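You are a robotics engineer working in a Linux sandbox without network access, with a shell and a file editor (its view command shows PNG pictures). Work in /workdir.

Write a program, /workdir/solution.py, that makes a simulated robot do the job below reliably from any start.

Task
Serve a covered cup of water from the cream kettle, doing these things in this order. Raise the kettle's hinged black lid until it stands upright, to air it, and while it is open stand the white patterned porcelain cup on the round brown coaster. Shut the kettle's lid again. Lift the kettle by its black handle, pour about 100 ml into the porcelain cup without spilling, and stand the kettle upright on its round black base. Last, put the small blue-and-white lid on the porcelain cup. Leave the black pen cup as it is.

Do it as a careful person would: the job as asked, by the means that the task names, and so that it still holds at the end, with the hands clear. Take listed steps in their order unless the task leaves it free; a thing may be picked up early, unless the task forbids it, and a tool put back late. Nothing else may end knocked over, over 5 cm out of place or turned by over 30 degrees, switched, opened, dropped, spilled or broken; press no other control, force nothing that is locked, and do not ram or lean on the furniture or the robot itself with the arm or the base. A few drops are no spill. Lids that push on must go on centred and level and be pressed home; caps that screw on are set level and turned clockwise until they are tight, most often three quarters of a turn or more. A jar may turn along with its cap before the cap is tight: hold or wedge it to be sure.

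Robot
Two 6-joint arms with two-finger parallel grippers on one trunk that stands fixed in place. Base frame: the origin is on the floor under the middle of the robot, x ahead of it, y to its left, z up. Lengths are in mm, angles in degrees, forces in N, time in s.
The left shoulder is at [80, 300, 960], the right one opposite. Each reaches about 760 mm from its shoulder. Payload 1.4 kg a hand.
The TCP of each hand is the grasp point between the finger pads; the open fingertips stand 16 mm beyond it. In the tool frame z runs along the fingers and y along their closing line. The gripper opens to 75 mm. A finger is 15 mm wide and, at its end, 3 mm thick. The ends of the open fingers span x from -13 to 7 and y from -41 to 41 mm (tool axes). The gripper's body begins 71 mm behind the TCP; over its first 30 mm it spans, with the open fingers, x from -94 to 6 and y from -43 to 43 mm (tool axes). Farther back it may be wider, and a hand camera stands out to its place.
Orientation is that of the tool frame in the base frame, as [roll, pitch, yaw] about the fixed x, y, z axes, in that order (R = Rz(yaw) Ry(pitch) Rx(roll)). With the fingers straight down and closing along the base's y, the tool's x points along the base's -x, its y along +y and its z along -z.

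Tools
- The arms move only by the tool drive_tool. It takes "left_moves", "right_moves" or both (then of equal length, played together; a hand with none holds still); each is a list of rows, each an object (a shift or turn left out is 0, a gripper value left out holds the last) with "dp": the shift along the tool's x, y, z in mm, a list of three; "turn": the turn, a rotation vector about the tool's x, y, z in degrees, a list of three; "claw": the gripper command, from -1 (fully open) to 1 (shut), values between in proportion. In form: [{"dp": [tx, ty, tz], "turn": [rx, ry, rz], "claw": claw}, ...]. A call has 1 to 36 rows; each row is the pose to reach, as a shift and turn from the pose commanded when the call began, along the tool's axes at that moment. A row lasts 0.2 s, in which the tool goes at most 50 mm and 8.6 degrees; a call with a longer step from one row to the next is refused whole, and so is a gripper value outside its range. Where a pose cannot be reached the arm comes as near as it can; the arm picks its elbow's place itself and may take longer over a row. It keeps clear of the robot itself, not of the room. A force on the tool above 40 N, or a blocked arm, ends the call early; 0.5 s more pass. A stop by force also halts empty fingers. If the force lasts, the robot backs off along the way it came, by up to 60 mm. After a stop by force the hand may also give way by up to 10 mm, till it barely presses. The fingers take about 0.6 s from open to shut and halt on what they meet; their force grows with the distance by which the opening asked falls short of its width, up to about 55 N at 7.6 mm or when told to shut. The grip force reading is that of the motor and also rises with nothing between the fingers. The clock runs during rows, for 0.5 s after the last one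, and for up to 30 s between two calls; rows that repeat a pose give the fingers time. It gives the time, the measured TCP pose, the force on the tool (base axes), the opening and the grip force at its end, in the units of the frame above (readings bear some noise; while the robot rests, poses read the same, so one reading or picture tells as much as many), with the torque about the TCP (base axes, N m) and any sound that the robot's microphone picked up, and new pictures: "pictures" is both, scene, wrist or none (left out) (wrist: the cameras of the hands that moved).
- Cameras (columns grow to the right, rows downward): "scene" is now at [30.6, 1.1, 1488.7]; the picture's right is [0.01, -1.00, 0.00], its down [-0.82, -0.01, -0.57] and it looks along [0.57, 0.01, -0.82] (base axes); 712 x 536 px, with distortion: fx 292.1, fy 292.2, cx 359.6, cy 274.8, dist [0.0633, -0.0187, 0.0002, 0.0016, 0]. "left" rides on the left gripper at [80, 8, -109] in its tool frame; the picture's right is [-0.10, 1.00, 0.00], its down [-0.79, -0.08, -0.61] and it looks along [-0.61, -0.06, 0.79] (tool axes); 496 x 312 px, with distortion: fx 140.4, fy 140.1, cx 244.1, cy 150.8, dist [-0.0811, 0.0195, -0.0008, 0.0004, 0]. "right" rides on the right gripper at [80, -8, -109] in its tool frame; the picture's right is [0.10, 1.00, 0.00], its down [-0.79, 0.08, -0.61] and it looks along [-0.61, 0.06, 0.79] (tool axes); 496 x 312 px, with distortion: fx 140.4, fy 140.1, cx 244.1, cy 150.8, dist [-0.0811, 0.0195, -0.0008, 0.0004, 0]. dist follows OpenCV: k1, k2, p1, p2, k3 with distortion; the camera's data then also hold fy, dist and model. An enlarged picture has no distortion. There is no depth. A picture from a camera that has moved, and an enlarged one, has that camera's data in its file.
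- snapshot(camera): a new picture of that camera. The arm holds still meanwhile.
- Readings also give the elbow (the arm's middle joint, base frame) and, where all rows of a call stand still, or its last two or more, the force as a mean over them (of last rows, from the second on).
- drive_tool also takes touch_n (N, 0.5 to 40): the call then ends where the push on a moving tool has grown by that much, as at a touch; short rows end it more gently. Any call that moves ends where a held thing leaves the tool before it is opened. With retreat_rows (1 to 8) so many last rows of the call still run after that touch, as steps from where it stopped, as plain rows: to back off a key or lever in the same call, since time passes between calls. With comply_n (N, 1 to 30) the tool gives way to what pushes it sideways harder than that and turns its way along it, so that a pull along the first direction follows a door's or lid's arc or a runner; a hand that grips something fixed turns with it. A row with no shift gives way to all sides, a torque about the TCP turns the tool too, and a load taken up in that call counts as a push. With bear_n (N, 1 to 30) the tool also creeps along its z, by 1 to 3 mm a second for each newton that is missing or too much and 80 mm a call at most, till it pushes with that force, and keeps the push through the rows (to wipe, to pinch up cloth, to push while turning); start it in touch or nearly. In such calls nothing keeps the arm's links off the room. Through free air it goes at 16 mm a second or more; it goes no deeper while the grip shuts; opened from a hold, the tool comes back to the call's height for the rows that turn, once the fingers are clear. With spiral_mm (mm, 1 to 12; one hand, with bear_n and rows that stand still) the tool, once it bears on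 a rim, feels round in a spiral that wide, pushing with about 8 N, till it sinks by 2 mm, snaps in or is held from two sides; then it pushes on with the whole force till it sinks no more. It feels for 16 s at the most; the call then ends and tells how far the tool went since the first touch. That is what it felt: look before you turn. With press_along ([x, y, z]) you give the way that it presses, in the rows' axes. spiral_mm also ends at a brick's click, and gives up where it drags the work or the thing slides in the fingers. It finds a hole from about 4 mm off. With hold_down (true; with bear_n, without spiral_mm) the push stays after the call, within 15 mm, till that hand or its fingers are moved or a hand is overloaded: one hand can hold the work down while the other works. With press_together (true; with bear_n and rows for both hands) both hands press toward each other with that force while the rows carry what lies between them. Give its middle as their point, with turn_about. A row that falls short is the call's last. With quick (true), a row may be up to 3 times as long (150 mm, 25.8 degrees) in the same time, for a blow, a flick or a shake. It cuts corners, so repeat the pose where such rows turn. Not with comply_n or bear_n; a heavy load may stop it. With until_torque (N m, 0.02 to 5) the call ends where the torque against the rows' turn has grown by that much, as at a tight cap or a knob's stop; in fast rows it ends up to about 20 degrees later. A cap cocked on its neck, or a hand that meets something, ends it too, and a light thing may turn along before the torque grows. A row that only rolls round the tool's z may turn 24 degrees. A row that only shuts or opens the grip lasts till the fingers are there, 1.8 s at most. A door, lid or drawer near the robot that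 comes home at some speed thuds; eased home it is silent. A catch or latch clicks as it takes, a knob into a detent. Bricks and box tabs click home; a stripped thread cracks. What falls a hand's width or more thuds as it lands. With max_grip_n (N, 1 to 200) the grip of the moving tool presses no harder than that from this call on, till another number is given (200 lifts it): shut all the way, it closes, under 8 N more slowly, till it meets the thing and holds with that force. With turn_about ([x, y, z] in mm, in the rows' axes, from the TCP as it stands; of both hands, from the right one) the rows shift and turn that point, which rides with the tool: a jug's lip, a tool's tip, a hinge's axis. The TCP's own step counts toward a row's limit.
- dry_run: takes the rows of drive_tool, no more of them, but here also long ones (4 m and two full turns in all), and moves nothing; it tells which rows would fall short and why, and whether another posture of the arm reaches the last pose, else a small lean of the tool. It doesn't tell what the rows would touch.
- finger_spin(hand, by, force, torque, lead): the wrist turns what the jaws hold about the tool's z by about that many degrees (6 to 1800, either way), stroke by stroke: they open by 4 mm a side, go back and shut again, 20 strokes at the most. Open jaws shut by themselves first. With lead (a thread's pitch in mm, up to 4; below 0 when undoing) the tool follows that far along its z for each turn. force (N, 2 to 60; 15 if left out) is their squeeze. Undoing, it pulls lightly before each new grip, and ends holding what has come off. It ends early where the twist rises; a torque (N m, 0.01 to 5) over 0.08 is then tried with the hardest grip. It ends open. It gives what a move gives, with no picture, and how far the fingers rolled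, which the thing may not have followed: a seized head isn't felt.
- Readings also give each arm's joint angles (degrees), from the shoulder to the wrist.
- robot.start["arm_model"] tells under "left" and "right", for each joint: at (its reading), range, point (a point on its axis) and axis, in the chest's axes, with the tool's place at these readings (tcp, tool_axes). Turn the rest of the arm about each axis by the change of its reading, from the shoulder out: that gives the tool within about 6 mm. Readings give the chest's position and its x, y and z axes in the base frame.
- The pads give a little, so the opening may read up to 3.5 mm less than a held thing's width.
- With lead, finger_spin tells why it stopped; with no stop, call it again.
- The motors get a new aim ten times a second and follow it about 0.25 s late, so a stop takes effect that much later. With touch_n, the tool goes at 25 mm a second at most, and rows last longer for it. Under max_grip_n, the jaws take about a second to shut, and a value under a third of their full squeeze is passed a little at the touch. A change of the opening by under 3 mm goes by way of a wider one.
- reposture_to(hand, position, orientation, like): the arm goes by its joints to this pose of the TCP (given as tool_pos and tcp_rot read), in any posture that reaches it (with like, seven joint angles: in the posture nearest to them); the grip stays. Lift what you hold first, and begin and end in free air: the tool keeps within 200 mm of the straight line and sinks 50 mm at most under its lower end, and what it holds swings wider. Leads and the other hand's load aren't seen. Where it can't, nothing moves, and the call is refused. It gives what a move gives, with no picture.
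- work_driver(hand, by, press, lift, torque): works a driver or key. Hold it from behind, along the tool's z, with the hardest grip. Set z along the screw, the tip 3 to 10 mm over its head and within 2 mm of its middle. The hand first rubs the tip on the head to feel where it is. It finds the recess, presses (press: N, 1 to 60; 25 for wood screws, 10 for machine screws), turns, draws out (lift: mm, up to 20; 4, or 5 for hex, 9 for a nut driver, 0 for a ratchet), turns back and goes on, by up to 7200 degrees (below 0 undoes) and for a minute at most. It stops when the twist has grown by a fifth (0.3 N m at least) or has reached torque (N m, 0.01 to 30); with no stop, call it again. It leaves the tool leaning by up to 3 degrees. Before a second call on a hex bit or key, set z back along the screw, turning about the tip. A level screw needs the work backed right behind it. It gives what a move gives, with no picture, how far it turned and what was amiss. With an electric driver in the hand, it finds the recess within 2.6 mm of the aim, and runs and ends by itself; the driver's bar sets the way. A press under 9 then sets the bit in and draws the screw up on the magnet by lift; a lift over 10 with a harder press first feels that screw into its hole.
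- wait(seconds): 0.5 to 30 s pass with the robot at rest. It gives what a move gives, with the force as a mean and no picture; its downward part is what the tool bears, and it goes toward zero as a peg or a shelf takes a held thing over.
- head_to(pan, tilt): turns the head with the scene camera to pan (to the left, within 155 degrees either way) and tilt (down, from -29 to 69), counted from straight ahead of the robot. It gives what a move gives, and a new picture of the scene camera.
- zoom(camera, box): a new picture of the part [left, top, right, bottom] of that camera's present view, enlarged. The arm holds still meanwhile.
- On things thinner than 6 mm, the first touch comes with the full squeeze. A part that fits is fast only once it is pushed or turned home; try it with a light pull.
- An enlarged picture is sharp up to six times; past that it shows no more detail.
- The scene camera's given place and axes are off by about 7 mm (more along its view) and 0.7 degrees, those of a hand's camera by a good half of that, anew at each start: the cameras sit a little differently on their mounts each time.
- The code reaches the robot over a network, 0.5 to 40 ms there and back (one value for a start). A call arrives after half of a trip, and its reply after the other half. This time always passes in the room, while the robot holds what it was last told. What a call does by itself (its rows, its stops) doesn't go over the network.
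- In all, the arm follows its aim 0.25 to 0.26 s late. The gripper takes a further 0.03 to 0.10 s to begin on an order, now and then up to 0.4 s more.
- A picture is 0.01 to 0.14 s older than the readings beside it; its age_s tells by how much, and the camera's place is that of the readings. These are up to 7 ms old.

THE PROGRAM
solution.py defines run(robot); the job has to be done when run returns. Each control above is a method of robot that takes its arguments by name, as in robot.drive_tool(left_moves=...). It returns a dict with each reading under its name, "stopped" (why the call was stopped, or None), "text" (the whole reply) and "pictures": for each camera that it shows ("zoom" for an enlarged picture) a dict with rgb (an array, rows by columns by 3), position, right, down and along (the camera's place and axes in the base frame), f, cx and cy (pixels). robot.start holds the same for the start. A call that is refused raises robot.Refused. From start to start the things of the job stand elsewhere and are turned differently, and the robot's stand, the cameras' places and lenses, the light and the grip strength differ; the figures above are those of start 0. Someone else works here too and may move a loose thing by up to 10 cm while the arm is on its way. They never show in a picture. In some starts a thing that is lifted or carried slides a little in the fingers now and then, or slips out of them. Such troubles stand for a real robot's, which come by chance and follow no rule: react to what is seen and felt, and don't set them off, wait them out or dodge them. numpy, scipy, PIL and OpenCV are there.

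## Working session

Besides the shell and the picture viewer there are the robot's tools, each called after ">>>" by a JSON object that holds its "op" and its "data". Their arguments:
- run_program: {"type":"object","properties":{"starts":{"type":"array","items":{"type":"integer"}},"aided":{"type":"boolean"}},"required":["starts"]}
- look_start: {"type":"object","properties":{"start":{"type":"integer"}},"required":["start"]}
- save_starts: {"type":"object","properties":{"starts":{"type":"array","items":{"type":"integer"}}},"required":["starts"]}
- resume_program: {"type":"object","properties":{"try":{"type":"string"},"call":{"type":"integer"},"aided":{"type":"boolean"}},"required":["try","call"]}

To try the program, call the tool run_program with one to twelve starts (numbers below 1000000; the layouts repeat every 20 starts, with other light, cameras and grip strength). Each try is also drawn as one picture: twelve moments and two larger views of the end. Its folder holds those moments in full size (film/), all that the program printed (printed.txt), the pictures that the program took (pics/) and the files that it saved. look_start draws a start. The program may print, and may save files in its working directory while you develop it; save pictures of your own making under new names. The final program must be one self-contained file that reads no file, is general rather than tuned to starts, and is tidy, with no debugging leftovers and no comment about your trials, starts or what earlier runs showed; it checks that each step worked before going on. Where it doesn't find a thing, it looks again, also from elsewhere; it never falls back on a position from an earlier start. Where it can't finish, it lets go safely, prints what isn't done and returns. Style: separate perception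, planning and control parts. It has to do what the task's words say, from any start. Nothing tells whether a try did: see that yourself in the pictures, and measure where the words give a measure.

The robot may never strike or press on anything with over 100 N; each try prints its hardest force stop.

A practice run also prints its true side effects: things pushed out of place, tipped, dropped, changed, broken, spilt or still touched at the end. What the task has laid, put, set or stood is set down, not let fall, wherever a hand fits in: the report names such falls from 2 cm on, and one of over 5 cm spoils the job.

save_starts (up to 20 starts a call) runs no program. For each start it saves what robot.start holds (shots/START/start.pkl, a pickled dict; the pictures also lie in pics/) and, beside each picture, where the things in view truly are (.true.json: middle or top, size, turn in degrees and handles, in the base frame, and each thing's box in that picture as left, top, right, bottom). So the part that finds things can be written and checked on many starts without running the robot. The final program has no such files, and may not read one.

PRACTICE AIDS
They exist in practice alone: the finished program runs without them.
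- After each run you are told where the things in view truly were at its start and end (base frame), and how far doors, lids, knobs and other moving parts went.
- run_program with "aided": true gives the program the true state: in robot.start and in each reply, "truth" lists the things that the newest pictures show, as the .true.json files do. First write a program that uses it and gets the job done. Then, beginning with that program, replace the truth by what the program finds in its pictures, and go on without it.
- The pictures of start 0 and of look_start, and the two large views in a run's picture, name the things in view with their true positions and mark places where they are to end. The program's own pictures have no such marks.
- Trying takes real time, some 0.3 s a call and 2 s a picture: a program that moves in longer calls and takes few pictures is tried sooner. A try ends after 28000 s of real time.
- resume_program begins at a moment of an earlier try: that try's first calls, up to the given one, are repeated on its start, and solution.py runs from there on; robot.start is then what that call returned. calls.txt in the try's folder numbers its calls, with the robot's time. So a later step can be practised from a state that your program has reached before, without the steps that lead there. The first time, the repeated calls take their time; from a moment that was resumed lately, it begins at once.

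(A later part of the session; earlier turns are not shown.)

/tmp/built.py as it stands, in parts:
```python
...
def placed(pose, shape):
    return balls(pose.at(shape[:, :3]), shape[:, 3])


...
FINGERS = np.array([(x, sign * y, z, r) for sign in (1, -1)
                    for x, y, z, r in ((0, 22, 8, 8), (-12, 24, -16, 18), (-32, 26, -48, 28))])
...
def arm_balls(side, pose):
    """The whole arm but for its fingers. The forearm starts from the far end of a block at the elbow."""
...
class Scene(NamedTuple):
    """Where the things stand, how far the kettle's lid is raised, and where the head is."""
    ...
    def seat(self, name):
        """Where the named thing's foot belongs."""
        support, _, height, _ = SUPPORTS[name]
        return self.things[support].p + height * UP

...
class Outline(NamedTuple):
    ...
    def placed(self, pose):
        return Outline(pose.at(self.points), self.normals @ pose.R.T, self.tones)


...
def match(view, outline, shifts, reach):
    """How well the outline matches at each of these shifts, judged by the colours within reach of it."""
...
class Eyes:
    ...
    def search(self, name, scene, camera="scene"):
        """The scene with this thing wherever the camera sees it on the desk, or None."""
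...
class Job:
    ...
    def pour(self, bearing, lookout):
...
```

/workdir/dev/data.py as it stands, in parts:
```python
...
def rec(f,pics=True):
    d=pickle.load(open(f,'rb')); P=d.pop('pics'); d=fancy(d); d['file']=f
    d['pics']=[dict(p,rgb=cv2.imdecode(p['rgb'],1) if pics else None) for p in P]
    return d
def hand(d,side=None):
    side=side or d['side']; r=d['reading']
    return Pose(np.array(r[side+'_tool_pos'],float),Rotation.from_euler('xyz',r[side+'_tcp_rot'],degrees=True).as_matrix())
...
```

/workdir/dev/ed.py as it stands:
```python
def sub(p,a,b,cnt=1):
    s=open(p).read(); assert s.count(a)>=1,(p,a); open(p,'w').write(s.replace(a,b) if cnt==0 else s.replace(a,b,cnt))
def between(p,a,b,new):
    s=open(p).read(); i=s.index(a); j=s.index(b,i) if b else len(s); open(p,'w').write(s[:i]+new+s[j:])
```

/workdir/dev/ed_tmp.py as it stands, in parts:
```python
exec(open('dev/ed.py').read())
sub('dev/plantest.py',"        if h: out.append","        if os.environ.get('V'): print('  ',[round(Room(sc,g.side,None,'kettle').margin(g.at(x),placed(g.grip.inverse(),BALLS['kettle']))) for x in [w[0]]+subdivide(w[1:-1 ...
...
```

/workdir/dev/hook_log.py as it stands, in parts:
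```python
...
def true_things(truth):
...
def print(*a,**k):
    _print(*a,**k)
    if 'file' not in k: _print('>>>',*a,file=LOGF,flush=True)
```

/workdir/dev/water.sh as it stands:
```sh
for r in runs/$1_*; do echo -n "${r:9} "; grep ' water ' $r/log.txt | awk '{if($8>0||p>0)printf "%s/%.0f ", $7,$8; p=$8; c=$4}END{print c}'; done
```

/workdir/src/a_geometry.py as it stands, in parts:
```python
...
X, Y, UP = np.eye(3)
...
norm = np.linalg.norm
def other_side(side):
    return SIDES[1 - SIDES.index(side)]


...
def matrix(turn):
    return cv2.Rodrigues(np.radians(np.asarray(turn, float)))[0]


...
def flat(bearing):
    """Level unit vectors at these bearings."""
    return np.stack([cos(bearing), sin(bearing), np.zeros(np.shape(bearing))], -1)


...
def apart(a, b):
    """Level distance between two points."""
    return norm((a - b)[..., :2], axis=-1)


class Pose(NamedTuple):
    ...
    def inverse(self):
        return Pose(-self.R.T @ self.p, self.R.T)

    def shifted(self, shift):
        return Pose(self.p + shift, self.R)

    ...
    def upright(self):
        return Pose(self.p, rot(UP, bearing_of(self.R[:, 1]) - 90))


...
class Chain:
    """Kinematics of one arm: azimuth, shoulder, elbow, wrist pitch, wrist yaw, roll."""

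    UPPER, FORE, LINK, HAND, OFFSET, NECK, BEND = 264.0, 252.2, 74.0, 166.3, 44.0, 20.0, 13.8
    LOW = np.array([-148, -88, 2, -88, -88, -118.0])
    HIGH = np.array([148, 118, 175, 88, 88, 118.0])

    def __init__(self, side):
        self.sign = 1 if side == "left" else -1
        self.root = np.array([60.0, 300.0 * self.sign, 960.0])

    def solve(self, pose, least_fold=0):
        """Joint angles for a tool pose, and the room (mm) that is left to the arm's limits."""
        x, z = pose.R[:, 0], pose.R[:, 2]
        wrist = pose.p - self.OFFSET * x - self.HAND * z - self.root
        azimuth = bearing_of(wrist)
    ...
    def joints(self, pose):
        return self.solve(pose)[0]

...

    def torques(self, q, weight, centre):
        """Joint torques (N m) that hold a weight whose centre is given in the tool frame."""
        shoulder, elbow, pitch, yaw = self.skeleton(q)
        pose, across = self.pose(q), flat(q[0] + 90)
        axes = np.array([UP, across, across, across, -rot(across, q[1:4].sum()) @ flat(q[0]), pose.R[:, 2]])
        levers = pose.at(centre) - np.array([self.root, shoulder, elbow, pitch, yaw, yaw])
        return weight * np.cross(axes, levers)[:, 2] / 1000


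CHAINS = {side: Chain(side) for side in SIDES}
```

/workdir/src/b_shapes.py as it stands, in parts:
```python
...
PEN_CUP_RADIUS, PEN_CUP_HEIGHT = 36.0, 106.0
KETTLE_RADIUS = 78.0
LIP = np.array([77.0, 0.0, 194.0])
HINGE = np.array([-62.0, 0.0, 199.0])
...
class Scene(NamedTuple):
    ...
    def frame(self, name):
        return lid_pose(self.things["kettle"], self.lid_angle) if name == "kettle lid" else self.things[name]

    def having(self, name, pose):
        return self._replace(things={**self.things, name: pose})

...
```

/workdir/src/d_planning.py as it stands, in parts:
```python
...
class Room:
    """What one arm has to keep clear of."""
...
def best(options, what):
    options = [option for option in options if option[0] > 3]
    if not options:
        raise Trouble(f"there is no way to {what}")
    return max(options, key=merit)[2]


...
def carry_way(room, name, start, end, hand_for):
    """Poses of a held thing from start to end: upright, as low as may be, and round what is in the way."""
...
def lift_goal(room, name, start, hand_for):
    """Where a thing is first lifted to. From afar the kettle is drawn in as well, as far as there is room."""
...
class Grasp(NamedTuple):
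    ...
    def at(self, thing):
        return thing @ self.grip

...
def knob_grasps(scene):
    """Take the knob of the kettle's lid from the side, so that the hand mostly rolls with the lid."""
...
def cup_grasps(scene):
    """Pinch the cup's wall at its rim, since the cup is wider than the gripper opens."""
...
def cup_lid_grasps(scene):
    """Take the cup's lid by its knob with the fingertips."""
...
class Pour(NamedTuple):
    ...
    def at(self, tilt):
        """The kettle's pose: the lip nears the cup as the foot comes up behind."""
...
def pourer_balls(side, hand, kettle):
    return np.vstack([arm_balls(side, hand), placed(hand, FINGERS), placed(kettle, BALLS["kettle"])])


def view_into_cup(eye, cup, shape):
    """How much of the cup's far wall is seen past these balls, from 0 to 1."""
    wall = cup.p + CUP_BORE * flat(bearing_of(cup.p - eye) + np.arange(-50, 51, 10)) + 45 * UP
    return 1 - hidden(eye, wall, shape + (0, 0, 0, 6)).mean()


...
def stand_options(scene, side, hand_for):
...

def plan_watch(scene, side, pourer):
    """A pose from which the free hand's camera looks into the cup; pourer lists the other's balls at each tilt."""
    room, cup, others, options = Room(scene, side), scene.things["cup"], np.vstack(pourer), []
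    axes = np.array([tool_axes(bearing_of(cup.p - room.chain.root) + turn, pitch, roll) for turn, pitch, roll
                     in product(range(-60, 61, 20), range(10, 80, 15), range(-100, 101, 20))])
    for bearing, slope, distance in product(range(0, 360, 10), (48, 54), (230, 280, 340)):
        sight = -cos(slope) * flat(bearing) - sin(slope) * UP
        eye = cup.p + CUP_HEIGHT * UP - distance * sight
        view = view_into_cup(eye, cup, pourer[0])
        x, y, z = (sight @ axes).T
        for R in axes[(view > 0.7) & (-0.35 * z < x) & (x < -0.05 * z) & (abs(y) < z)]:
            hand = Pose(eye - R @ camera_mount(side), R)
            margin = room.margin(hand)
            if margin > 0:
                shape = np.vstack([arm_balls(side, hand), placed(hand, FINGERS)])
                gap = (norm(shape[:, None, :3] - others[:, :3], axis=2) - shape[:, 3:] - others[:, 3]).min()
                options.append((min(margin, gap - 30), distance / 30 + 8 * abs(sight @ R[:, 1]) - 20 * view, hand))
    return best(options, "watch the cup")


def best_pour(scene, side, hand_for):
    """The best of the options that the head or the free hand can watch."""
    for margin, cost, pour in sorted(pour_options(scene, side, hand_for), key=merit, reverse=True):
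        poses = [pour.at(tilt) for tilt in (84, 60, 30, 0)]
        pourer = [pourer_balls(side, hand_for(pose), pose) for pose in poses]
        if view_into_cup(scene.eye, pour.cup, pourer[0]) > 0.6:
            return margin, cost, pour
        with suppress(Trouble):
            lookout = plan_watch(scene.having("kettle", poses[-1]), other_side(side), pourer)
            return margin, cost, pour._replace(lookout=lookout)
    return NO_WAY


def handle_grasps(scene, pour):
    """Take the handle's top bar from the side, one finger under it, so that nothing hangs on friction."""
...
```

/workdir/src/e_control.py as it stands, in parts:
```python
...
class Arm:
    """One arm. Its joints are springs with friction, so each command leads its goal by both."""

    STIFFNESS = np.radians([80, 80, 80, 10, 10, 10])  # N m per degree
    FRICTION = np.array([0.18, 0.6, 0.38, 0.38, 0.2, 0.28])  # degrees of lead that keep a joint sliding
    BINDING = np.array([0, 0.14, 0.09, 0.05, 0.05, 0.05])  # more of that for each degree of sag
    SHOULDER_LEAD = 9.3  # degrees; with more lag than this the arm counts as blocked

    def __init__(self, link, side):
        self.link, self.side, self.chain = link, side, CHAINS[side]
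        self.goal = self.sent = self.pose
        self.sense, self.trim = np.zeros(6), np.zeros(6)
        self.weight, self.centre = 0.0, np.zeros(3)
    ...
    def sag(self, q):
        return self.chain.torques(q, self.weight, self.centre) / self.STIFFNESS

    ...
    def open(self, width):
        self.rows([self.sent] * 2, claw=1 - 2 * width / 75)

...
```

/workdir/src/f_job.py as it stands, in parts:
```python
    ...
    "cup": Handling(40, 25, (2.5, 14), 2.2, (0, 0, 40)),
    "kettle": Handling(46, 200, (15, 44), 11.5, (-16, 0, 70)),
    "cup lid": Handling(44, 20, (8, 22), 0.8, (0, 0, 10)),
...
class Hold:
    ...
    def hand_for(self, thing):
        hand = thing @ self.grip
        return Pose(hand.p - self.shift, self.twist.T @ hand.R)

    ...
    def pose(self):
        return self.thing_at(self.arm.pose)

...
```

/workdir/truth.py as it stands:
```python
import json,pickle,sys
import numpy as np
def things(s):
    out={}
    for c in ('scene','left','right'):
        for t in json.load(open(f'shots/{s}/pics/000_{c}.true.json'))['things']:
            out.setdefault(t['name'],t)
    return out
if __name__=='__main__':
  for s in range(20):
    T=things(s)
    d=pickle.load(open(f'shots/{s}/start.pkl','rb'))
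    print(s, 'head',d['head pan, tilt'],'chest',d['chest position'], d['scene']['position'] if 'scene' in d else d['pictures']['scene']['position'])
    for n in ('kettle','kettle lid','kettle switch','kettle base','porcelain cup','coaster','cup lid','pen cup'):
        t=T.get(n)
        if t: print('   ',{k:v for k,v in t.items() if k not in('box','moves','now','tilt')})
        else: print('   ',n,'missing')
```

>>> {"op": "run_program", "data": {"starts": [32,27,28,23], "aided": true}}

```text
start 32: the program ran to its end; ended at 379 s after 456 calls; force stops 0; side effects: none; picture: runs/039_start32/film.png
truly, at the start (base frame, mm): kettle lid middle [535.0, -89.0, 979.0], turned to -0.0 degrees (shut 0.0, open 82.0); porcelain cup middle [503.0, -275.0, 823.0], turned -73.0 degrees; coaster middle [351.0, -244.0, 784.0], turned 88.0 degrees; kettle middle [535.0, -61.0, 878.0], turned 91.0 degrees; cup lid middle [340.0, -372.0, 796.0], turned 104.0 degrees; receipt pad middle [348.0, 413.0, 798.0], turned -98.0 degrees; envelope middle [350.0, 411.0, 794.0], turned -105.0 degrees; envelope middle [351.0, 409.0, 790.0], turned -110.0 degrees; paper stack middle [484.0, 415.0, 784.0], turned -93.0 degrees; tissue roll middle [505.0, 462.0, 839.0], turned -90.0 degrees; pen cup middle [415.0, -535.0, 836.0], turned -90.0 degrees; balm bottle middle [665.0, 350.0, 832.0], turned -90.0 degrees; desk thermometer middle [685.0, 309.0, 908.0], turned -89.0 degrees; notebook middle [415.0, -585.0, 783.0], turned -90.0 degrees; bull figurine middle [717.0, 234.0, 862.0], turned -80.0 degrees; tape dispenser middle [670.0, 465.0, 816.0], turned -85.0 degrees
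truly, at the end (base frame, mm): kettle lid middle [725.0, -214.0, 995.0], turned to -0.0 degrees (shut 0.0, open 82.0); porcelain cup middle [352.0, -243.0, 830.0], turned -71.0 degrees; coaster middle [351.0, -244.0, 784.0], turned 88.0 degrees; kettle middle [729.0, -186.0, 894.0], turned 82.0 degrees; cup lid middle [353.0, -242.0, 889.0], turned 130.0 degrees; receipt pad middle [348.0, 413.0, 798.0], turned -98.0 degrees; envelope middle [350.0, 411.0, 794.0], turned -105.0 degrees; envelope middle [351.0, 409.0, 790.0], turned -110.0 degrees; pen cup middle [415.0, -535.0, 836.0], turned -90.0 degrees; ribbon box middle [327.0, 690.0, 972.0], turned -88.0 degrees; top plastic drawer middle [426.0, 653.0, 973.0], slid to 0.0 (shut 0.0, open 220.0); tissue roll middle [505.0, 462.0, 839.0], turned -90.0 degrees; ribbon box middle [327.0, 690.0, 889.0], turned -91.0 degrees; paper stack middle [484.0, 415.0, 784.0], turned -93.0 degrees; drawer tower middle [435.0, 653.0, 915.0], turned -90.0 degrees; gold foil board middle [450.0, 668.0, 1051.0], turned -87.0 degrees
truly, parts that move: kettle lid turns from 0 (shut) to 82 (open) degrees: -0 at the start, -0 to 82 on the way, -0 at the end; top plastic drawer slides from 0 (shut) to 220 (open) mm: 0 at the start, 0 to 0 on the way, 0 at the end; middle plastic drawer slides from 0 (shut) to 220 (open) mm: 0 at the start, 0 to 0 on the way, 0 at the end; windmill rotor turns from 0 (shut) to 360 (open) degrees: 0 at the start, 0 to 0 on the way, 0 at the end; kettle switch turns from 0 (shut) to 14 (open) degrees: -0 at the start, -0 to -0 on the way, 0 at the end
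Done: the covered cup holds about 98 ml.

start 27: the program ran to its end; ended at 562 s after 622 calls; force stops 0; side effects: none; picture: runs/039_start27/film.png
truly, at the start (base frame, mm): kettle lid middle [711.0, 267.0, 979.0], turned to -0.0 degrees (shut 0.0, open 82.0); porcelain cup middle [729.0, -81.0, 823.0], turned 67.0 degrees; coaster middle [529.0, 158.0, 784.0], turned -3.0 degrees; kettle middle [710.0, 239.0, 878.0], turned -90.0 degrees; kettle base top [800.0, 90.0, 797.0], turned 90.0 degrees; cup lid middle [553.0, -68.0, 796.0], turned -113.0 degrees; pen cup middle [615.0, -235.0, 836.0], turned -90.0 degrees; notebook middle [615.0, -285.0, 783.0], turned -90.0 degrees; kettle switch middle [613.0, 215.0, 802.0], turned to -0.0 degrees (shut 0.0, open 14.0); brass windmill middle [735.0, -350.0, 921.0], turned -125.0 degrees; windmill rotor middle [722.0, -341.0, 1011.0], turned to 0.0 degrees (shut 0.0, open 360.0)
truly, at the end (base frame, mm): kettle lid middle [794.0, 90.0, 995.0], turned to -0.0 degrees (shut 0.0, open 82.0); porcelain cup middle [530.0, 161.0, 830.0], turned 115.0 degrees; coaster middle [529.0, 158.0, 784.0], turned -3.0 degrees; kettle middle [772.0, 72.0, 894.0], turned -140.0 degrees; cup lid middle [532.0, 161.0, 889.0], turned -87.0 degrees
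truly, parts that move: kettle lid turns from 0 (shut) to 82 (open) degrees: -0 at the start, -0 to 82 on the way, -0 at the end; kettle switch turns from 0 (shut) to 14 (open) degrees: -0 at the start, -0 to -0 on the way, 0 at the end; windmill rotor turns from 0 (shut) to 360 (open) degrees: 0 at the start, 0 to 0 on the way, 0 at the end; right top desk drawer slides from 0 (shut) to 360 (open) mm: 0 at the start, 0 to 0 on the way, 0 at the end; remote cooler key slides from 0 (shut) to 3 (open) mm: -0 at the start, -0 to -0 on the way, -0 at the end
While trying to stand the cup on the coaster: the cup is not in the fingers, which are 0 mm apart.
While trying to pour the water: reposture_to was refused: it found no way there; nothing moved.
While trying to put the lid on the cup: stopped in row 8 (left hand): the held thing left the tool; the commanded pose is now the measured one.
Done: the covered cup holds about 98 ml.

start 28: the program ran to its end; ended at 594 s after 686 calls; force stops 0; side effects: none; picture: runs/039_start28/film.png
truly, at the start (base frame, mm): kettle lid middle [611.0, 367.0, 979.0], turned to -0.0 degrees (shut 0.0, open 82.0); porcelain cup middle [600.0, 15.0, 823.0], turned -70.0 degrees; coaster middle [500.0, 170.0, 784.0], turned -90.0 degrees; kettle middle [610.0, 339.0, 878.0], turned -90.0 degrees; kettle base top [826.0, 207.0, 797.0], turned -53.0 degrees; cup lid middle [486.0, 16.0, 796.0], turned -120.0 degrees; notebook middle [515.0, -185.0, 783.0], turned -90.0 degrees; pen cup middle [515.0, -135.0, 836.0], turned -90.0 degrees; brass windmill middle [635.0, -250.0, 921.0], turned -125.0 degrees; windmill rotor middle [622.0, -241.0, 1011.0], turned to 0.0 degrees (shut 0.0, open 360.0); receipt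 pad middle [448.0, 813.0, 798.0], turned -98.0 degrees; envelope middle [450.0, 811.0, 794.0], turned -105.0 degrees; envelope middle [451.0, 809.0, 790.0], turned -110.0 degrees; guardian lion middle [735.0, -354.0, 907.0], turned 2.0 degrees; right shallow desk drawer middle [635.0, -145.0, 661.0], slid to 0.0 (shut 0.0, open 360.0); sample album middle [775.0, -300.0, 807.0], turned -93.0 degrees
truly, at the end (base frame, mm): kettle lid middle [820.0, 201.0, 995.0], turned to -0.0 degrees (shut 0.0, open 82.0); porcelain cup middle [504.0, 169.0, 830.0], turned -49.0 degrees; coaster middle [500.0, 170.0, 784.0], turned -90.0 degrees; kettle middle [801.0, 180.0, 894.0], turned -132.0 degrees; cup lid middle [505.0, 170.0, 889.0], turned -104.0 degrees; windmill rotor middle [622.0, -241.0, 1011.0], turned to 0.0 degrees (shut 0.0, open 360.0); notebook middle [515.0, -185.0, 783.0], turned -90.0 degrees; pen cup middle [515.0, -135.0, 836.0], turned -90.0 degrees
truly, parts that move: kettle lid turns from 0 (shut) to 82 (open) degrees: -0 at the start, -0 to 82 on the way, -0 at the end; windmill rotor turns from 0 (shut) to 360 (open) degrees: 0 at the start, 0 to 0 on the way, 0 at the end; right shallow desk drawer slides from 0 (shut) to 360 (open) mm: 0 at the start, 0 to 0 on the way, 0 at the end; kettle switch turns from 0 (shut) to 14 (open) degrees: -0 at the start, -0 to -0 on the way, 0 at the end; right top desk drawer slides from 0 (shut) to 360 (open) mm: 0 at the start, 0 to 0 on the way, 0 at the end; wide desk drawer slides from 0 (shut) to 320 (open) mm: 0 at the start, 0 to 0 on the way, 0 at the end; remote cooler key slides from 0 (shut) to 3 (open) mm: -0 at the start, -0 to -0 on the way, -0 at the end; remote warmer key slides from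 0 (shut) to 3 (open) mm: -0 at the start, -0 to -0 on the way, -0 at the end
While trying to pour the water: reposture_to was refused: it found no way there; nothing moved.
Done: the covered cup holds about 102 ml.

start 23: the program ran to its end; ended at 375 s after 428 calls; force stops 0; side effects: none; picture: runs/039_start23/film.png
truly, at the start (base frame, mm): kettle lid middle [661.0, 317.0, 979.0], turned to -0.0 degrees (shut 0.0, open 82.0); porcelain cup middle [626.0, 38.0, 823.0], turned 7.0 degrees; coaster middle [480.0, 161.0, 784.0], turned -138.0 degrees; kettle middle [660.0, 289.0, 878.0], turned -90.0 degrees; kettle base top [790.0, 74.0, 797.0], turned 180.0 degrees; cup lid middle [516.0, -15.0, 796.0], turned 9.0 degrees; kettle switch middle [563.0, 265.0, 802.0], turned to -0.0 degrees (shut 0.0, open 14.0); notebook middle [565.0, -235.0, 783.0], turned -90.0 degrees; pen cup middle [565.0, -185.0, 836.0], turned -90.0 degrees; brass windmill middle [685.0, -300.0, 921.0], turned -125.0 degrees; windmill rotor middle [672.0, -291.0, 1011.0], turned to 0.0 degrees (shut 0.0, open 360.0); guardian lion middle [785.0, -404.0, 907.0], turned 2.0 degrees; sample album middle [825.0, -350.0, 807.0], turned -93.0 degrees
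truly, at the end (base frame, mm): kettle lid middle [787.0, 72.0, 995.0], turned to -0.0 degrees (shut 0.0, open 82.0); porcelain cup middle [485.0, 161.0, 830.0], turned 13.0 degrees; coaster middle [480.0, 161.0, 784.0], turned -138.0 degrees; kettle middle [769.0, 51.0, 894.0], turned -131.0 degrees; cup lid middle [485.0, 161.0, 889.0], turned 26.0 degrees; pen cup middle [565.0, -185.0, 836.0], turned -90.0 degrees; notebook middle [565.0, -235.0, 783.0], turned -90.0 degrees; windmill rotor middle [672.0, -291.0, 1011.0], turned to 0.0 degrees (shut 0.0, open 360.0)
truly, parts that move: kettle lid turns from 0 (shut) to 82 (open) degrees: -0 at the start, -0 to 82 on the way, -0 at the end; kettle switch turns from 0 (shut) to 14 (open) degrees: -0 at the start, -0 to -0 on the way, 0 at the end; windmill rotor turns from 0 (shut) to 360 (open) degrees: 0 at the start, 0 to 0 on the way, 0 at the end; right top desk drawer slides from 0 (shut) to 360 (open) mm: 0 at the start, 0 to 0 on the way, 0 at the end; remote cooler key slides from 0 (shut) to 3 (open) mm: -0 at the start, -0 to -0 on the way, -0 at the end
Done: the covered cup holds about 105 ml.
```

```bash
cd /workdir; bash dev/water.sh 039; for s in 27 28; do grep -n -B7 -A3 '#refused' runs/039_start$s/log.txt | cut -c1-215; echo; done; grep -n -B12 -A1 '>>> While trying to stand' runs/039_start27/log.txt | cut -c1-170;  grep -n -B12 -A14 '>>> While trying to put' runs/039_start27/log.txt | cut -c1-170
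```

```text
start23 83.1/41 84.3/62 84.7/80 85.1/97 68.6/105 right
start27 83.8/63 85.1/83 67.6/98 right
start28 83.1/54 84.5/66 85.0/90 68.1/102 right
start32 82.4/11 83.5/48 84.4/66 85.0/86 67.7/98 left
189-d075 228.3 close_up right cup 0.60/1.00 moved [ 6.1 -1.4  4.7] [-1.1 -2.5  0. ] 0.2s 
190-d076 228.3 water right 0.76/0.77 tilt 1.9 0.0 0.1s 
191-    #220 229.7 repo l [ 512.7  -60.3 1019.5] F [  3.1  -4.2 -14.4] w 23.6 54.8   q [-53.9, 40.96, 95.08, -45.89, 48.49, 83.59] lead [-0.09, -5.37, -2.19, -6.93, -0.67, 5.92] W 11.5 goalerr [-0.2  0.8  2.5]
192-    #221 230.4 repo l [ 509.1  -58.6 1022.6] F [  6.6 -10.  -16.6] w 23.6 54.8   q [-53.96, 39.21, 96.79, -45.56, 47.62, 81.67] lead [-0.13, -5.64, -1.74, -6.9, -1.07, 5.89] W 11.5 goalerr [0.8 1.  1.7]
193-    #222 231.2 repo l [ 503.9  -56.6 1025.7] F [  6.8 -10.3 -15.1] w 23.6 55.2   q [-53.95, 36.63, 99.71, -45.36, 45.53, 79.9] lead [-0.2, -5.11, -2.44, -7.44, -0.44, 5.85] W 11.5 goalerr [-0.1  1.4  1.2]
194-    #223 231.9 repo l [ 499.9  -56.1 1027.3] F [  3.2  -3.  -15.6] w 23.6 55.1   q [-54.08, 35.23, 101.35, -45.48, 44.53, 78.63] lead [-0.1, -5.56, -2.16, -7.74, -0.72, 5.36] W 11.5 goalerr [ 0.3  0.3 -0.8]
195-    #224 232.7 repo l [ 495.7  -54.7 1033.6] F [  8.6  -9.7 -14.4] w 23.6 55.2   q [-54.06, 32.94, 103.28, -45.29, 42.91, 76.86] lead [-0.08, -5.22, -2.13, -8.79, -0.55, 5.27] W 11.5 goalerr [ 0.2 -0.   2.1]
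196:    #refused reposture_to reposture_to was refused: it found no way there; nothing moved
197->>> While trying to pour the water: reposture_to was refused: it found no way there; nothing moved.
198-    #225 237.9 driv r [ 239.3 -389.2 1031.4] F [-0.2  0.6  0.6] w 40.3 0.0  
199-d077 238.9 follow kettle 0.68/0.40 err [-6.7  1.5 -3.7] [0.6 0.8 0.2] moved [-0.7  0.2  2.8] [ 0.   0.1 -0.1] tilt 7.4  0.1s 

215-    #249 241.3 repo l [ 409.3   65.6 1079. ] F [ 6.7 -5.4 -7.5] w 23.4 57.6   q [-32.02, -15.34, 144.81, -41.5, -13.75, 37.47] lead [0.17, -3.67, -3.12, -16.65, -0.41, -1.57] W 11.5 goalerr [0.1 0.8 3. ]
216-    #250 242.1 repo l [ 417.2   75.2 1069.2] F [-2.2 -0.5 -5.3] w 23.4 56.6   q [-27.21, -13.42, 145.22, -43.65, -20.8, 33.11] lead [0.19, -2.54, -2.79, -15.93, -0.32, -2.21] W 11.5 goalerr [ 2.2 -0.6 -3.1]
217-    #251 242.9 repo l [ 422.1   85.9 1065.4] F [-0.5 -1.7 -5.4] w 23.4 56.8   q [-22.68, -11.81, 145.99, -47.41, -27.46, 28.68] lead [0.24, -2.52, -2.94, -14.34, -0.21, -2.97] W 11.5 goalerr [ 1.3 -0.2 -2.6]
218-    #252 243.7 repo l [ 424.5   90.7 1063.8] F [ 0.8 -0.7 -9.6] w 23.4 57.0   q [-20.61, -10.84, 146.09, -49.17, -30.48, 26.23] lead [0.33, -2.41, -2.88, -13.79, -0.3, -3.27] W 11.5 goalerr [ 0.8 -0.2 -1.7]
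219-    #253 244.4 repo l [ 426.3   96.  1060.4] F [-1.8 -0.4 -8.4] w 23.4 57.3   q [-18.46, -9.75, 146.28, -50.85, -33.7, 23.77] lead [0.3, -2.17, -2.93, -13.52, -0.12, -3.62] W 11.5 goalerr [-0.2  0.4 -2.6]
220-d072 245.4 follow kettle 0.76/0.73 err [ 5.6  4.6 -7.8] [ 0.7 -0.6 -0. ] moved [0.4 2.9 2.2] [-0.5  0.7  1. ] tilt 60.8  0.1s 
221-    #256 246.3 repo l [ 430.6   98.9 1057.4] F [ -7.4   1.2 -11.1] w 23.4 56.6   q [-17.18, -7.94, 146.18, -53.31, -35.22, 21.55] lead [0.21, -2.35, -4.34, -12.64, 0.25, -3.88] W 11.5 goalerr [-0.4  0.3 -2.3]
222:    #refused reposture_to reposture_to was refused: it found no way there; nothing moved
223-    #257 247.1 repo l [ 423.7   91.3 1066.8] F [  7.3  -1.5 -12.9] w 23.4 57.4   q [-19.06, -9.72, 146.42, -52.75, -34.23, 24.48] lead [0.05, -3.57, -2.85, -11.18, 0.45, -3.03] W 11.5 goalerr [-1.3  0.1  4.6]
224-    #258 247.9 repo l [ 418.3   80.1 1070. ] F [  4.1  -0.8 -16.1] w 23.4 56.7   q [-22.56, -11.05, 146.37, -50.68, -30.22, 28.39] lead [-0.33, -4.05, -3.34, -11.34, 1.43, -1.89] W 11.5 goalerr [-1.6 -0.7  3.5]
225-    #259 248.7 repo l [ 413.3   69.  1072.2] F [  1.4   0.6 -19.1] w 23.4 56.6   q [-27.13, -12.52, 146.06, -47.52, -23.56, 33.04] lead [-0.03, -3.89, -4.45, -13.01, 0.52, -1.41] W 11.5 goalerr [-1.3 -0.7  2.2]

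39-d020 56.7 confirm cup scene 0.87/0.40 at [721.5 -78.8 777. ] err [-7.5  2.2 -3.5] 0.1s 
40-d021 56.7 close_up right cup 0.82/1.00 moved [8.3 0.5 3.4] [-1.6 -2.5 -0. ] 0.1s 
41-    #49 58.3 driv r [694.4 -59.5 897.3] F [-5.8 -3.1  2.9] w 39.9 0.1  
42-d022 58.3 close_up right cup 0.79/1.00 moved [-0.1 -0.3 -0.6] [-0.5  0.   0. ] 0.0s 
43-    #51 59.7 driv r [704.9 -54.6 879.7] F [-10.3  -4.1  -0.4] w 39.9 0.1  
44-d023 59.7 close_up right cup 0.68/1.00 moved [ 0.4  0.9 -0.1] [-0.2  0.4 -0. ] 0.0s 
45-    #53 60.9 driv r [711.7 -50.5 867.9] F [-8.4 -4.1  1.1] w 39.9 0.1  
46-    #54 62.1 driv r [711.7 -49.1 865.3] F [-7.2 -1.9  0.9] w 39.9 0.1  
47-    #55 62.8 driv r [712.9 -49.5 867.6] F [4.  0.1 0.2] w 39.9 0.1  
48-    #56 65.5 driv r [712.7 -50.2 865.8] F [-2.8 -1.  -0.4] w 7.2 36.9  
49-    #58 67.3 repo r [713.8 -51.6 867.3] F [-7.  -2.3 -1.9] w 7.2 36.7   q [18.54, 64.2, 55.55, -5.25, 11.94, -9.05] lead [0.15, -0.98, -1.0, -1.82, 0.22, -0.43] W 2.2 
50-    #59 68.7 driv r [719.5 -48.8 904.6] F [ 7.7  2.4 -2.1] w 0.4 0.1  
51:>>> While trying to stand the cup on the coaster: the cup is not in the fingers, which are 0 mm apart.
52-    #61 70.5 repo r [720.  -48.7 905.5] F [ 0.2 -0.5 -1.1] w 0.4 0.1 stopped (right hand): the held thing left the tool; the commanded pose is now the measured one ['s
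479-d151 492.8 close_up left cup lid 0.85/1.00 moved [1.2 1.  0.8] [-0.  0.  0.] 0.1s 
480-    #543 494.0 driv l [551.1 -60.4 808.8] F [-6.8  4.4  1.9] w 43.7 0.1  
481-    #544 494.7 driv l [551.4 -61.1 810.1] F [-1.3  1.2  0.2] w 43.7 0.0  
482-    #545 497.6 driv l [551.3 -61.3 809. ] F [-1.5  0.8  0.2] w 16.3 16.6  
483-    #547 499.4 repo l [551.2 -61.1 810. ] F [ 4.  -4.1 -2.1] w 16.3 16.4   q [-35.55, 56.4, 69.01, 10.56, -2.68, -0.54] lead [0.14, -0.03, -0.47, -0.2, -0.19, -0.08] 
484-    #548 500.8 driv l [549.5 -61.8 824.8] F [ 0.4 -0.1 -3.2] w 16.3 16.5  
485-d152 502.8 grip left cup lid 0.78/0.85 tcp [-4.2  3.4 35.4] turn [-0.1 -0.4 -0. ] w 16.3 0.1s 
486-d153 502.8 follow cup lid 0.96/0.67 err [-8.2  2.8 -3.6] moved [0.6 0.6 2. ] [0.5 0.  0. ] tilt 1.4  0.1s 
487-d154 502.8 confirm cup scene 0.00/0.00 at [0. 0. 0.] NO err [-530.  -161.  -787.5] 0.0s 
488-d155 502.8 confirm cup scene 0.45/0.31 at [540.6 -62.4 780.8] NO err [  10.6 -223.4   -6.7] 0.1s 
489-d156 502.8 confirm cup scene 0.30/1.00 at [845.3 624.6 775.9] NO err [315.3 463.6 -11.6] 0.1s 
490-    #557 506.5 driv l [551.8 -46.9 943.1] F [-5.7  3.6 -0.9] w 0.0 20.6 stopped in row 8 (left hand): the held thing left the tool; the commanded pose is now the meas
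491:>>> While trying to put the lid on the cup: stopped in row 8 (left hand): the held thing left the tool; the commanded pose is now the measured one.
492-    #558 507.3 repo l [552.1 -46.7 943.7] F [ 4.3 -2.4  1.7] w 0.0 21.5   q [-34.5, 45.87, 58.0, 30.69, -2.18, -0.91] lead [-0.02, 0.07, -0.04, 0.08, -0.06, 0.05] W 0
493-    #559 508.6 driv l [552.1 -46.7 943.6] F [ 1.5 -0.3  0. ] w 43.7 0.0  
494-    #560 510.1 driv l [535.2 -32.3 972.5] F [ 3.3 -3.3  0.2] w 43.7 0.1  
495-    #561 514.7 driv l [ 240.1  390.2 1031.3] F [ 1.8 -0.2  1.1] w 43.7 0.0  
496-d157 514.7 confirm kettle scene 0.61/1.00 at [792.1  95.1 791.4] lid 0 err [-4.1  3.  -4.5] [ 0.7  0.2 -0.1] 0.3s 
497-d158 514.7 confirm cup scene 0.94/1.00 at [521.9 161.6 789.3] err [-8.1  0.6  1.8] 0.1s 
498-d159 514.7 confirm cup lid scene 0.97/1.00 at [546.4 -66.9 774.6] err [-6.6  2.1 -5.4] 0.1s 
499-d160 514.7 confirm coaster scene 0.99/0.79 at [522.  159.1 780.2] err [-7.   1.1  0.2] 0.1s 
500-d161 514.7 confirm base scene 0.67/0.45 at [791.7  91.9 777.1] err [-8.3  1.9 -2.9] 0.1s 
501-d162 514.7 confirm pen cup scene 0.59/1.00 at [ 614.5 -234.7  766.8] err [ -0.5   0.3 -13.2] 0.1s 
502-    #568 516.6 driv l [ 240.   390.2 1031.2] F [ 2.5 -0.3  2.5] w 43.7 0.0  
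503-    #569 521.4 driv l [524.2 -48.9 845.3] F [-4.5  4.1  1.6] w 43.7 0.2  
504-d163 521.4 confirm cup lid scene 0.94/0.60 at [546.6 -67.  774.4] err [-6.4  2.  -5.6] 0.1s 
505-d164 521.4 close_up left cup lid 0.86/1.00 moved [ 8.   0.6 -2.1] [-1.   2.4  0. ] 0.1s 
```

```bash
cd /workdir && cat > /tmp/c.py <<'E'
exec(open('/workdir/dev/data.py').read())
import re,os
def gap(a,b):
    g=norm(a[:,None,:3]-b[:,:3],axis=2)-a[:,3:]-b[:,3]; i,j=np.unravel_index(g.argmin(),g.shape); return round(g.min()),int(i),int(j)
for r in sorted(glob.glob('/workdir/runs/03[1489]_*')):
    L=open(r+'/log.txt').read().split('\n'); W=None; out=[]
    for l in L:
        m=re.match(r'd(\d+) \S+ water (left|right)',l)
        if m and W is None:
            d=rec(r+'/d%s_water.pkl'%m[1],False); ws=m[2]; H=hand(d,ws); W=np.vstack([arm_balls(ws,H),placed(H,FINGERS)]); out=[]
        if W is not None:
            m=re.search(r'repo (.).* q (\[.*?\]) lead (\[.*?\])',l)
            if m:
                s=other_side(ws); q=np.array(eval(m[2])); c=CHAINS[s].pose(q+eval(m[3])); a=CHAINS[s].pose(q)
                out.append((gap(W,np.vstack([arm_balls(s,c),placed(c,FINGERS)])),gap(W,np.vstack([arm_balls(s,a),placed(a,FINGERS)]))[0]))
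            if '#refused' in l: print(r[-11:],'REFUSED after',out[-3:])
            if ' driv '+ws[0] in l: print(r[-11:],'least commanded',min(out),'least actual',min(o[1] for o in out)); W=None
E
python /tmp/c.py
```

```text
Traceback (most recent call last):
  File "/tmp/c.py", line 17, in <module>
    if ' driv '+ws[0] in l: print(r[-11:],'least commanded',min(out),'least actual',min(o[1] for o in out)); W=None
                                                            ~~~^^^^^
ValueError: min() iterable argument is empty
```

```bash
cd /workdir && sed -i "s/if ' driv '+ws\[0\] in l: print/if out and ' driv '+ws[0] in l: print/" /tmp/c.py && python /tmp/c.py
```

```text
034_start17 least commanded ((39, 0, 32), 73) least actual 64
/034_start4 least commanded ((39, 0, 32), 75) least actual 67
/034_start8 least commanded ((31, 1, 32), 61) least actual 55
038_start26 least commanded ((23, 0, 32), 62) least actual 55
039_start23 least commanded ((7, 0, 29), 50) least actual 36
039_start27 REFUSED after [((10, 5, 30), 65), ((5, 5, 30), 62), ((0, 5, 30), 57)]
039_start27 least commanded ((0, 5, 30), 57) least actual 57
039_start27 least commanded ((26, 0, 29), 76) least actual 62
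039_start28 REFUSED after [((18, 0, 32), 50), ((19, 0, 32), 53), ((13, 0, 32), 53)]
039_start28 least commanded ((0, 6, 29), 51) least actual 33
039_start28 least commanded ((9, 6, 29), 57) least actual 47
039_start32 least commanded ((34, 13, 6), 53) least actual 52
```

```bash
cd /workdir && python - <<'E'
exec(open('dev/ed.py').read())
p='src/a_geometry.py'
sub(p,'''    HIGH = np.array([148, 118, 175, 88, 88, 118.0])
''','''    HIGH = np.array([148, 118, 175, 88, 88, 118.0])
    STIFFNESS = np.radians([80, 80, 80, 10, 10, 10])  # N m per degree
''')
sub(p,'''    def torques(self, q, weight, centre):
        """Joint torques (N m) that hold a weight whose centre is given in the tool frame."""
''','''    def sag(self, q, weight, centre):
        """How far the joints lag their command under a weight whose centre is given in the tool frame."""
''')
sub(p,'[:, 2] / 1000','[:, 2] / 1000 / self.STIFFNESS')
p='src/e_control.py'
sub(p,'''    STIFFNESS = np.radians([80, 80, 80, 10, 10, 10])  # N m per degree
''','')
sub(p,'self.chain.torques(q, self.weight, self.centre) / self.STIFFNESS','self.chain.sag(q, self.weight, self.centre)')
p='src/b_shapes.py'
sub(p,'KETTLE_RADIUS = 78.0\n','KETTLE_RADIUS, KETTLE_WEIGHT, KETTLE_CENTRE = 78.0, 11.5, (-16, 0, 70)\n')
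p='src/f_job.py'
sub(p,'(15, 44), 11.5, (-16, 0, 70))','(15, 44), KETTLE_WEIGHT, KETTLE_CENTRE)')
p='src/d_planning.py'
sub(p,'''def view_into_cup(''','''def commanded_balls(side, hand, kettle):
    """The robot keeps its arms apart by their commands, and the command of a laden arm lies well above it."""
    chain, q = CHAINS[side], CHAINS[side].joints(hand)
    command = chain.pose(q + 1.1 * chain.sag(q, KETTLE_WEIGHT, hand.inverse().at(kettle.at(KETTLE_CENTRE))))
    return np.vstack([arm_balls(side, command), placed(command, FINGERS)])


def view_into_cup(''')
between(p,'def plan_watch(','    axes = np.array','''def plan_watch(scene, side, screen, taken):
    """A pose from which the free hand's camera looks into the cup, past the balls in screen and clear of those taken."""
    room, cup, options = Room(scene, side), scene.things["cup"], []
''')
sub(p,'view = view_into_cup(eye, cup, pourer[0])','view = view_into_cup(eye, cup, screen)')
sub(p,"gap = (norm(shape[:, None, :3] - others[:, :3], axis=2) - shape[:, 3:] - others[:, 3]).min()","gap = (norm(shape[:, None, :3] - taken[:, :3], axis=2) - shape[:, 3:] - taken[:, 3]).min()")
sub(p,'min(margin, gap - 30)','min(margin, gap - 25)')
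between(p,'        poses = [pour.at(tilt) for tilt in (84, 60, 30, 0)]','            return margin, cost, pour._replace','''        poses = [pour.at(tilt) for tilt in (84, 70, 55, 40, 20, 0)]
        screen = pourer_balls(side, hand_for(poses[0]), poses[0])
        if view_into_cup(scene.eye, pour.cup, screen) > 0.6:
            return margin, cost, pour
        taken = np.vstack([shape(side, hand_for(pose), pose)
                           for pose in poses for shape in (pourer_balls, commanded_balls)])
        with suppress(Trouble):
            lookout = plan_watch(scene.having("kettle", poses[-1]), other_side(side), screen, taken)
''')
E
./build.sh log; cd /tmp; (python /workdir/dev/plantest.py 3 4 6 2 > p1.txt &  python /workdir/dev/plantest.py 7 8 12 17 15 > p2.txt; wait); cat p1.txt p2.txt | sed 's/knob.*| handle /handle /; s/| lid .* z/| z/'
```

```text
3 handle l h2 p-0 R52 | over 0>0 | pm18 sw30 | b40 v0.0 | z52 o0 m19 | watch [ 45.1 -81.4 321.6] | stand b40 over 94 | z75 | z115 6s
4 handle l h2 p-0 R56 | over 0>0 | pm26 sw-15 | b40 v0.2 | z75 o0 m18 | watch [ 86.1 -65.4 321.6] | stand b40 over 86 | z125 | z115 2s
6 handle l h2 p-0 R56 | over 0>0 | pm29 sw30 | b10 v0.0 | z125 o0 m31 | watch [ 44.7 -89.7 321.6] | stand b40 over 99 | z125 | z115 3s
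2 handle r h12 p-0 R56 | over 78>0 | pm17 sw15 | b70 v1.0 | z125 o0 m32 | stand b70 over 94 | z125 | z115 2s
7 handle l h2 p-0 R56 | over 0>0 | pm34 sw30 | b30 v0.0 | z52 o0 m20 | watch [ 60.6 -80.4 321.6] | stand b40 over 99 | z75 | z115 3s
8 handle l h12 p-0 R38 | over 0>0 | pm17 sw45 | b20 v0.0 | z125 o0 m20 | watch [ 54.7 -81.3 321.6] | stand b50 over 102 | z52 | z115 4s
12 handle r h-1 p-0 R53 | over 0>0 | pm19 sw-45 | b-40 v0.0 | z52 o0 m10 | watch [ 89.7  52.3 321.6] | stand b-80 over 0 | z52 | z115 4s
17 handle l h2 p-0 R56 | over 0>0 | pm25 sw15 | b20 v0.0 | z125 o0 m31 | watch [  2.1 -94.9 321.6] | stand b50 over 67 | z125 | z115 2s
15 handle r h2 p-0 R41 | over 0>0 | pm15 sw0 | b140 v1.0 | z52 o0 m15 | stand b60 over 103 | z52 | z115 2s
```

```bash
cd /workdir && cat > dev/mc.py <<'E'
# usage: mc.py what n layouts...  : planning chain with a moved thing and hand errors
import sys,time
what,N=sys.argv[1].replace('_',' '),int(sys.argv[2]); S=list(map(int,sys.argv[3:])); sys.argv=['x']
exec(open('/workdir/dev/plantest.py').read())
RAD={'kettle':80,'cup':39,'cup lid':40,'coaster':64,'base':91,'pen cup':38}
def errs(rng,g):
    sh=rng.normal(0,8,3)+(0,0,-5); tw=matrix(rng.normal(0,2.2,3))
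    def f(thing): h=g.at(thing); return Pose(h.p-sh,tw.T@h.R)
    return f
for s in S:
  res=Counter(); notes=[]
  for k in range(N):
    rng=np.random.default_rng(1000*s+k)
    T=true_things(things(s).values()); T.setdefault('base',Pose(np.array([724,-219,780.]))); th={n:T[n] for n in RAD if n in T}; th['kettle']=th['kettle'].upright()
    mv=np.zeros(3)
    while what in th:
        mv=flat(rng.uniform(0,360))*rng.uniform(40,100); p=th[what].p+mv
        if all(apart(p,q.p)>RAD[what]+RAD[n]+15 for n,q in th.items() if n!=what) and (what=='kettle' or apart(p,th['kettle'].at([-122,0,0]))>RAD[what]+25): th[what]=th[what].shifted(mv); break
    sc=Scene(th,0,np.array([35,0,1495.])).shifted(rng.normal(0,6,3)*(1,1,0)); st='knob'
    try:
        best(knob_grasps(sc),"knob"); sc=sc._replace(lid_angle=82); st='cup'
        g=best(cup_grasps(sc),"grasp"); goal=Pose(sc.seat("cup"),g.turn); f=errs(rng,g)
        carry_way(Room(sc,g.side,held='cup'),'cup',Pose(sc.things['cup'].p+20*UP),goal.shifted(28*UP),f)
        sc=sc.having('cup',goal); st='knob2'; best(knob_grasps(sc),"knob"); sc=sc._replace(lid_angle=0); st='kettle'
        g=best(handle_grasps(sc,True),"grasp"); f=errs(rng,g); room=Room(sc,g.side,held='kettle')
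        up=lift_goal(room,'kettle',sc.things['kettle'],f); PO=best([best_pour(sc,g.side,f)],'pour')
        carry_way(room,'kettle',up,PO.at(0),f); st='stand'; frm=PO.at(0)
        if max(stand_options(sc,g.side,f),key=merit)[0]<=3:
            res['handover']+=1; g=best(handle_grasps(sc,False),'grasp'); f=errs(rng,g); frm=up; room=Room(sc,g.side,held='kettle')
        K=best(stand_options(sc,g.side,f),'stand'); carry_way(room,'kettle',frm,K.shifted(28*UP),f)
        sc=sc.having('kettle',K); st='lid'; g=best(cup_lid_grasps(sc),"grasp"); f=errs(rng,g)
        carry_way(Room(sc,g.side,held='cup lid'),'cup lid',Pose(sc.things['cup lid'].p+20*UP),Pose(sc.seat("cup lid")+28*UP,g.turn),f)
        res['ok']+=1
    except Trouble as e: res[st+':'+str(e)[19:]]+=1; notes.append('%d:%s'%(k,np.round(mv[:2]).astype(int)))
  print(what,s,dict(res),*notes,flush=True)
E
cd /tmp; (timeout 560 python /workdir/dev/mc.py none 8 0 1 2 3 4 5 6 9 11 14 > p1.txt &  timeout 560 python /workdir/dev/mc.py none 8 7 8 12 17 15 10 13 16 18 19 > p2.txt; wait); cat p1.txt p2.txt
```

```text
none 0 {'ok': 8}
none 1 {'ok': 8}
none 2 {'ok': 8}
none 3 {'ok': 8}
none 4 {'ok': 8}
none 5 {'ok': 8}
none 6 {'ok': 8}
none 9 {'ok': 8}
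none 11 {'ok': 8}
none 14 {'ok': 8}
none 7 {'ok': 8}
none 8 {'ok': 8}
none 12 {'ok': 6, 'kettle:pour': 2, 'handover': 1} 1:[0 0] 4:[0 0]
none 17 {'ok': 8}
none 15 {'ok': 8}
none 10 {'ok': 8}
none 13 {'ok': 8}
none 16 {'ok': 8}
none 18 {'ok': 8}
none 19 {'ok': 8}
```

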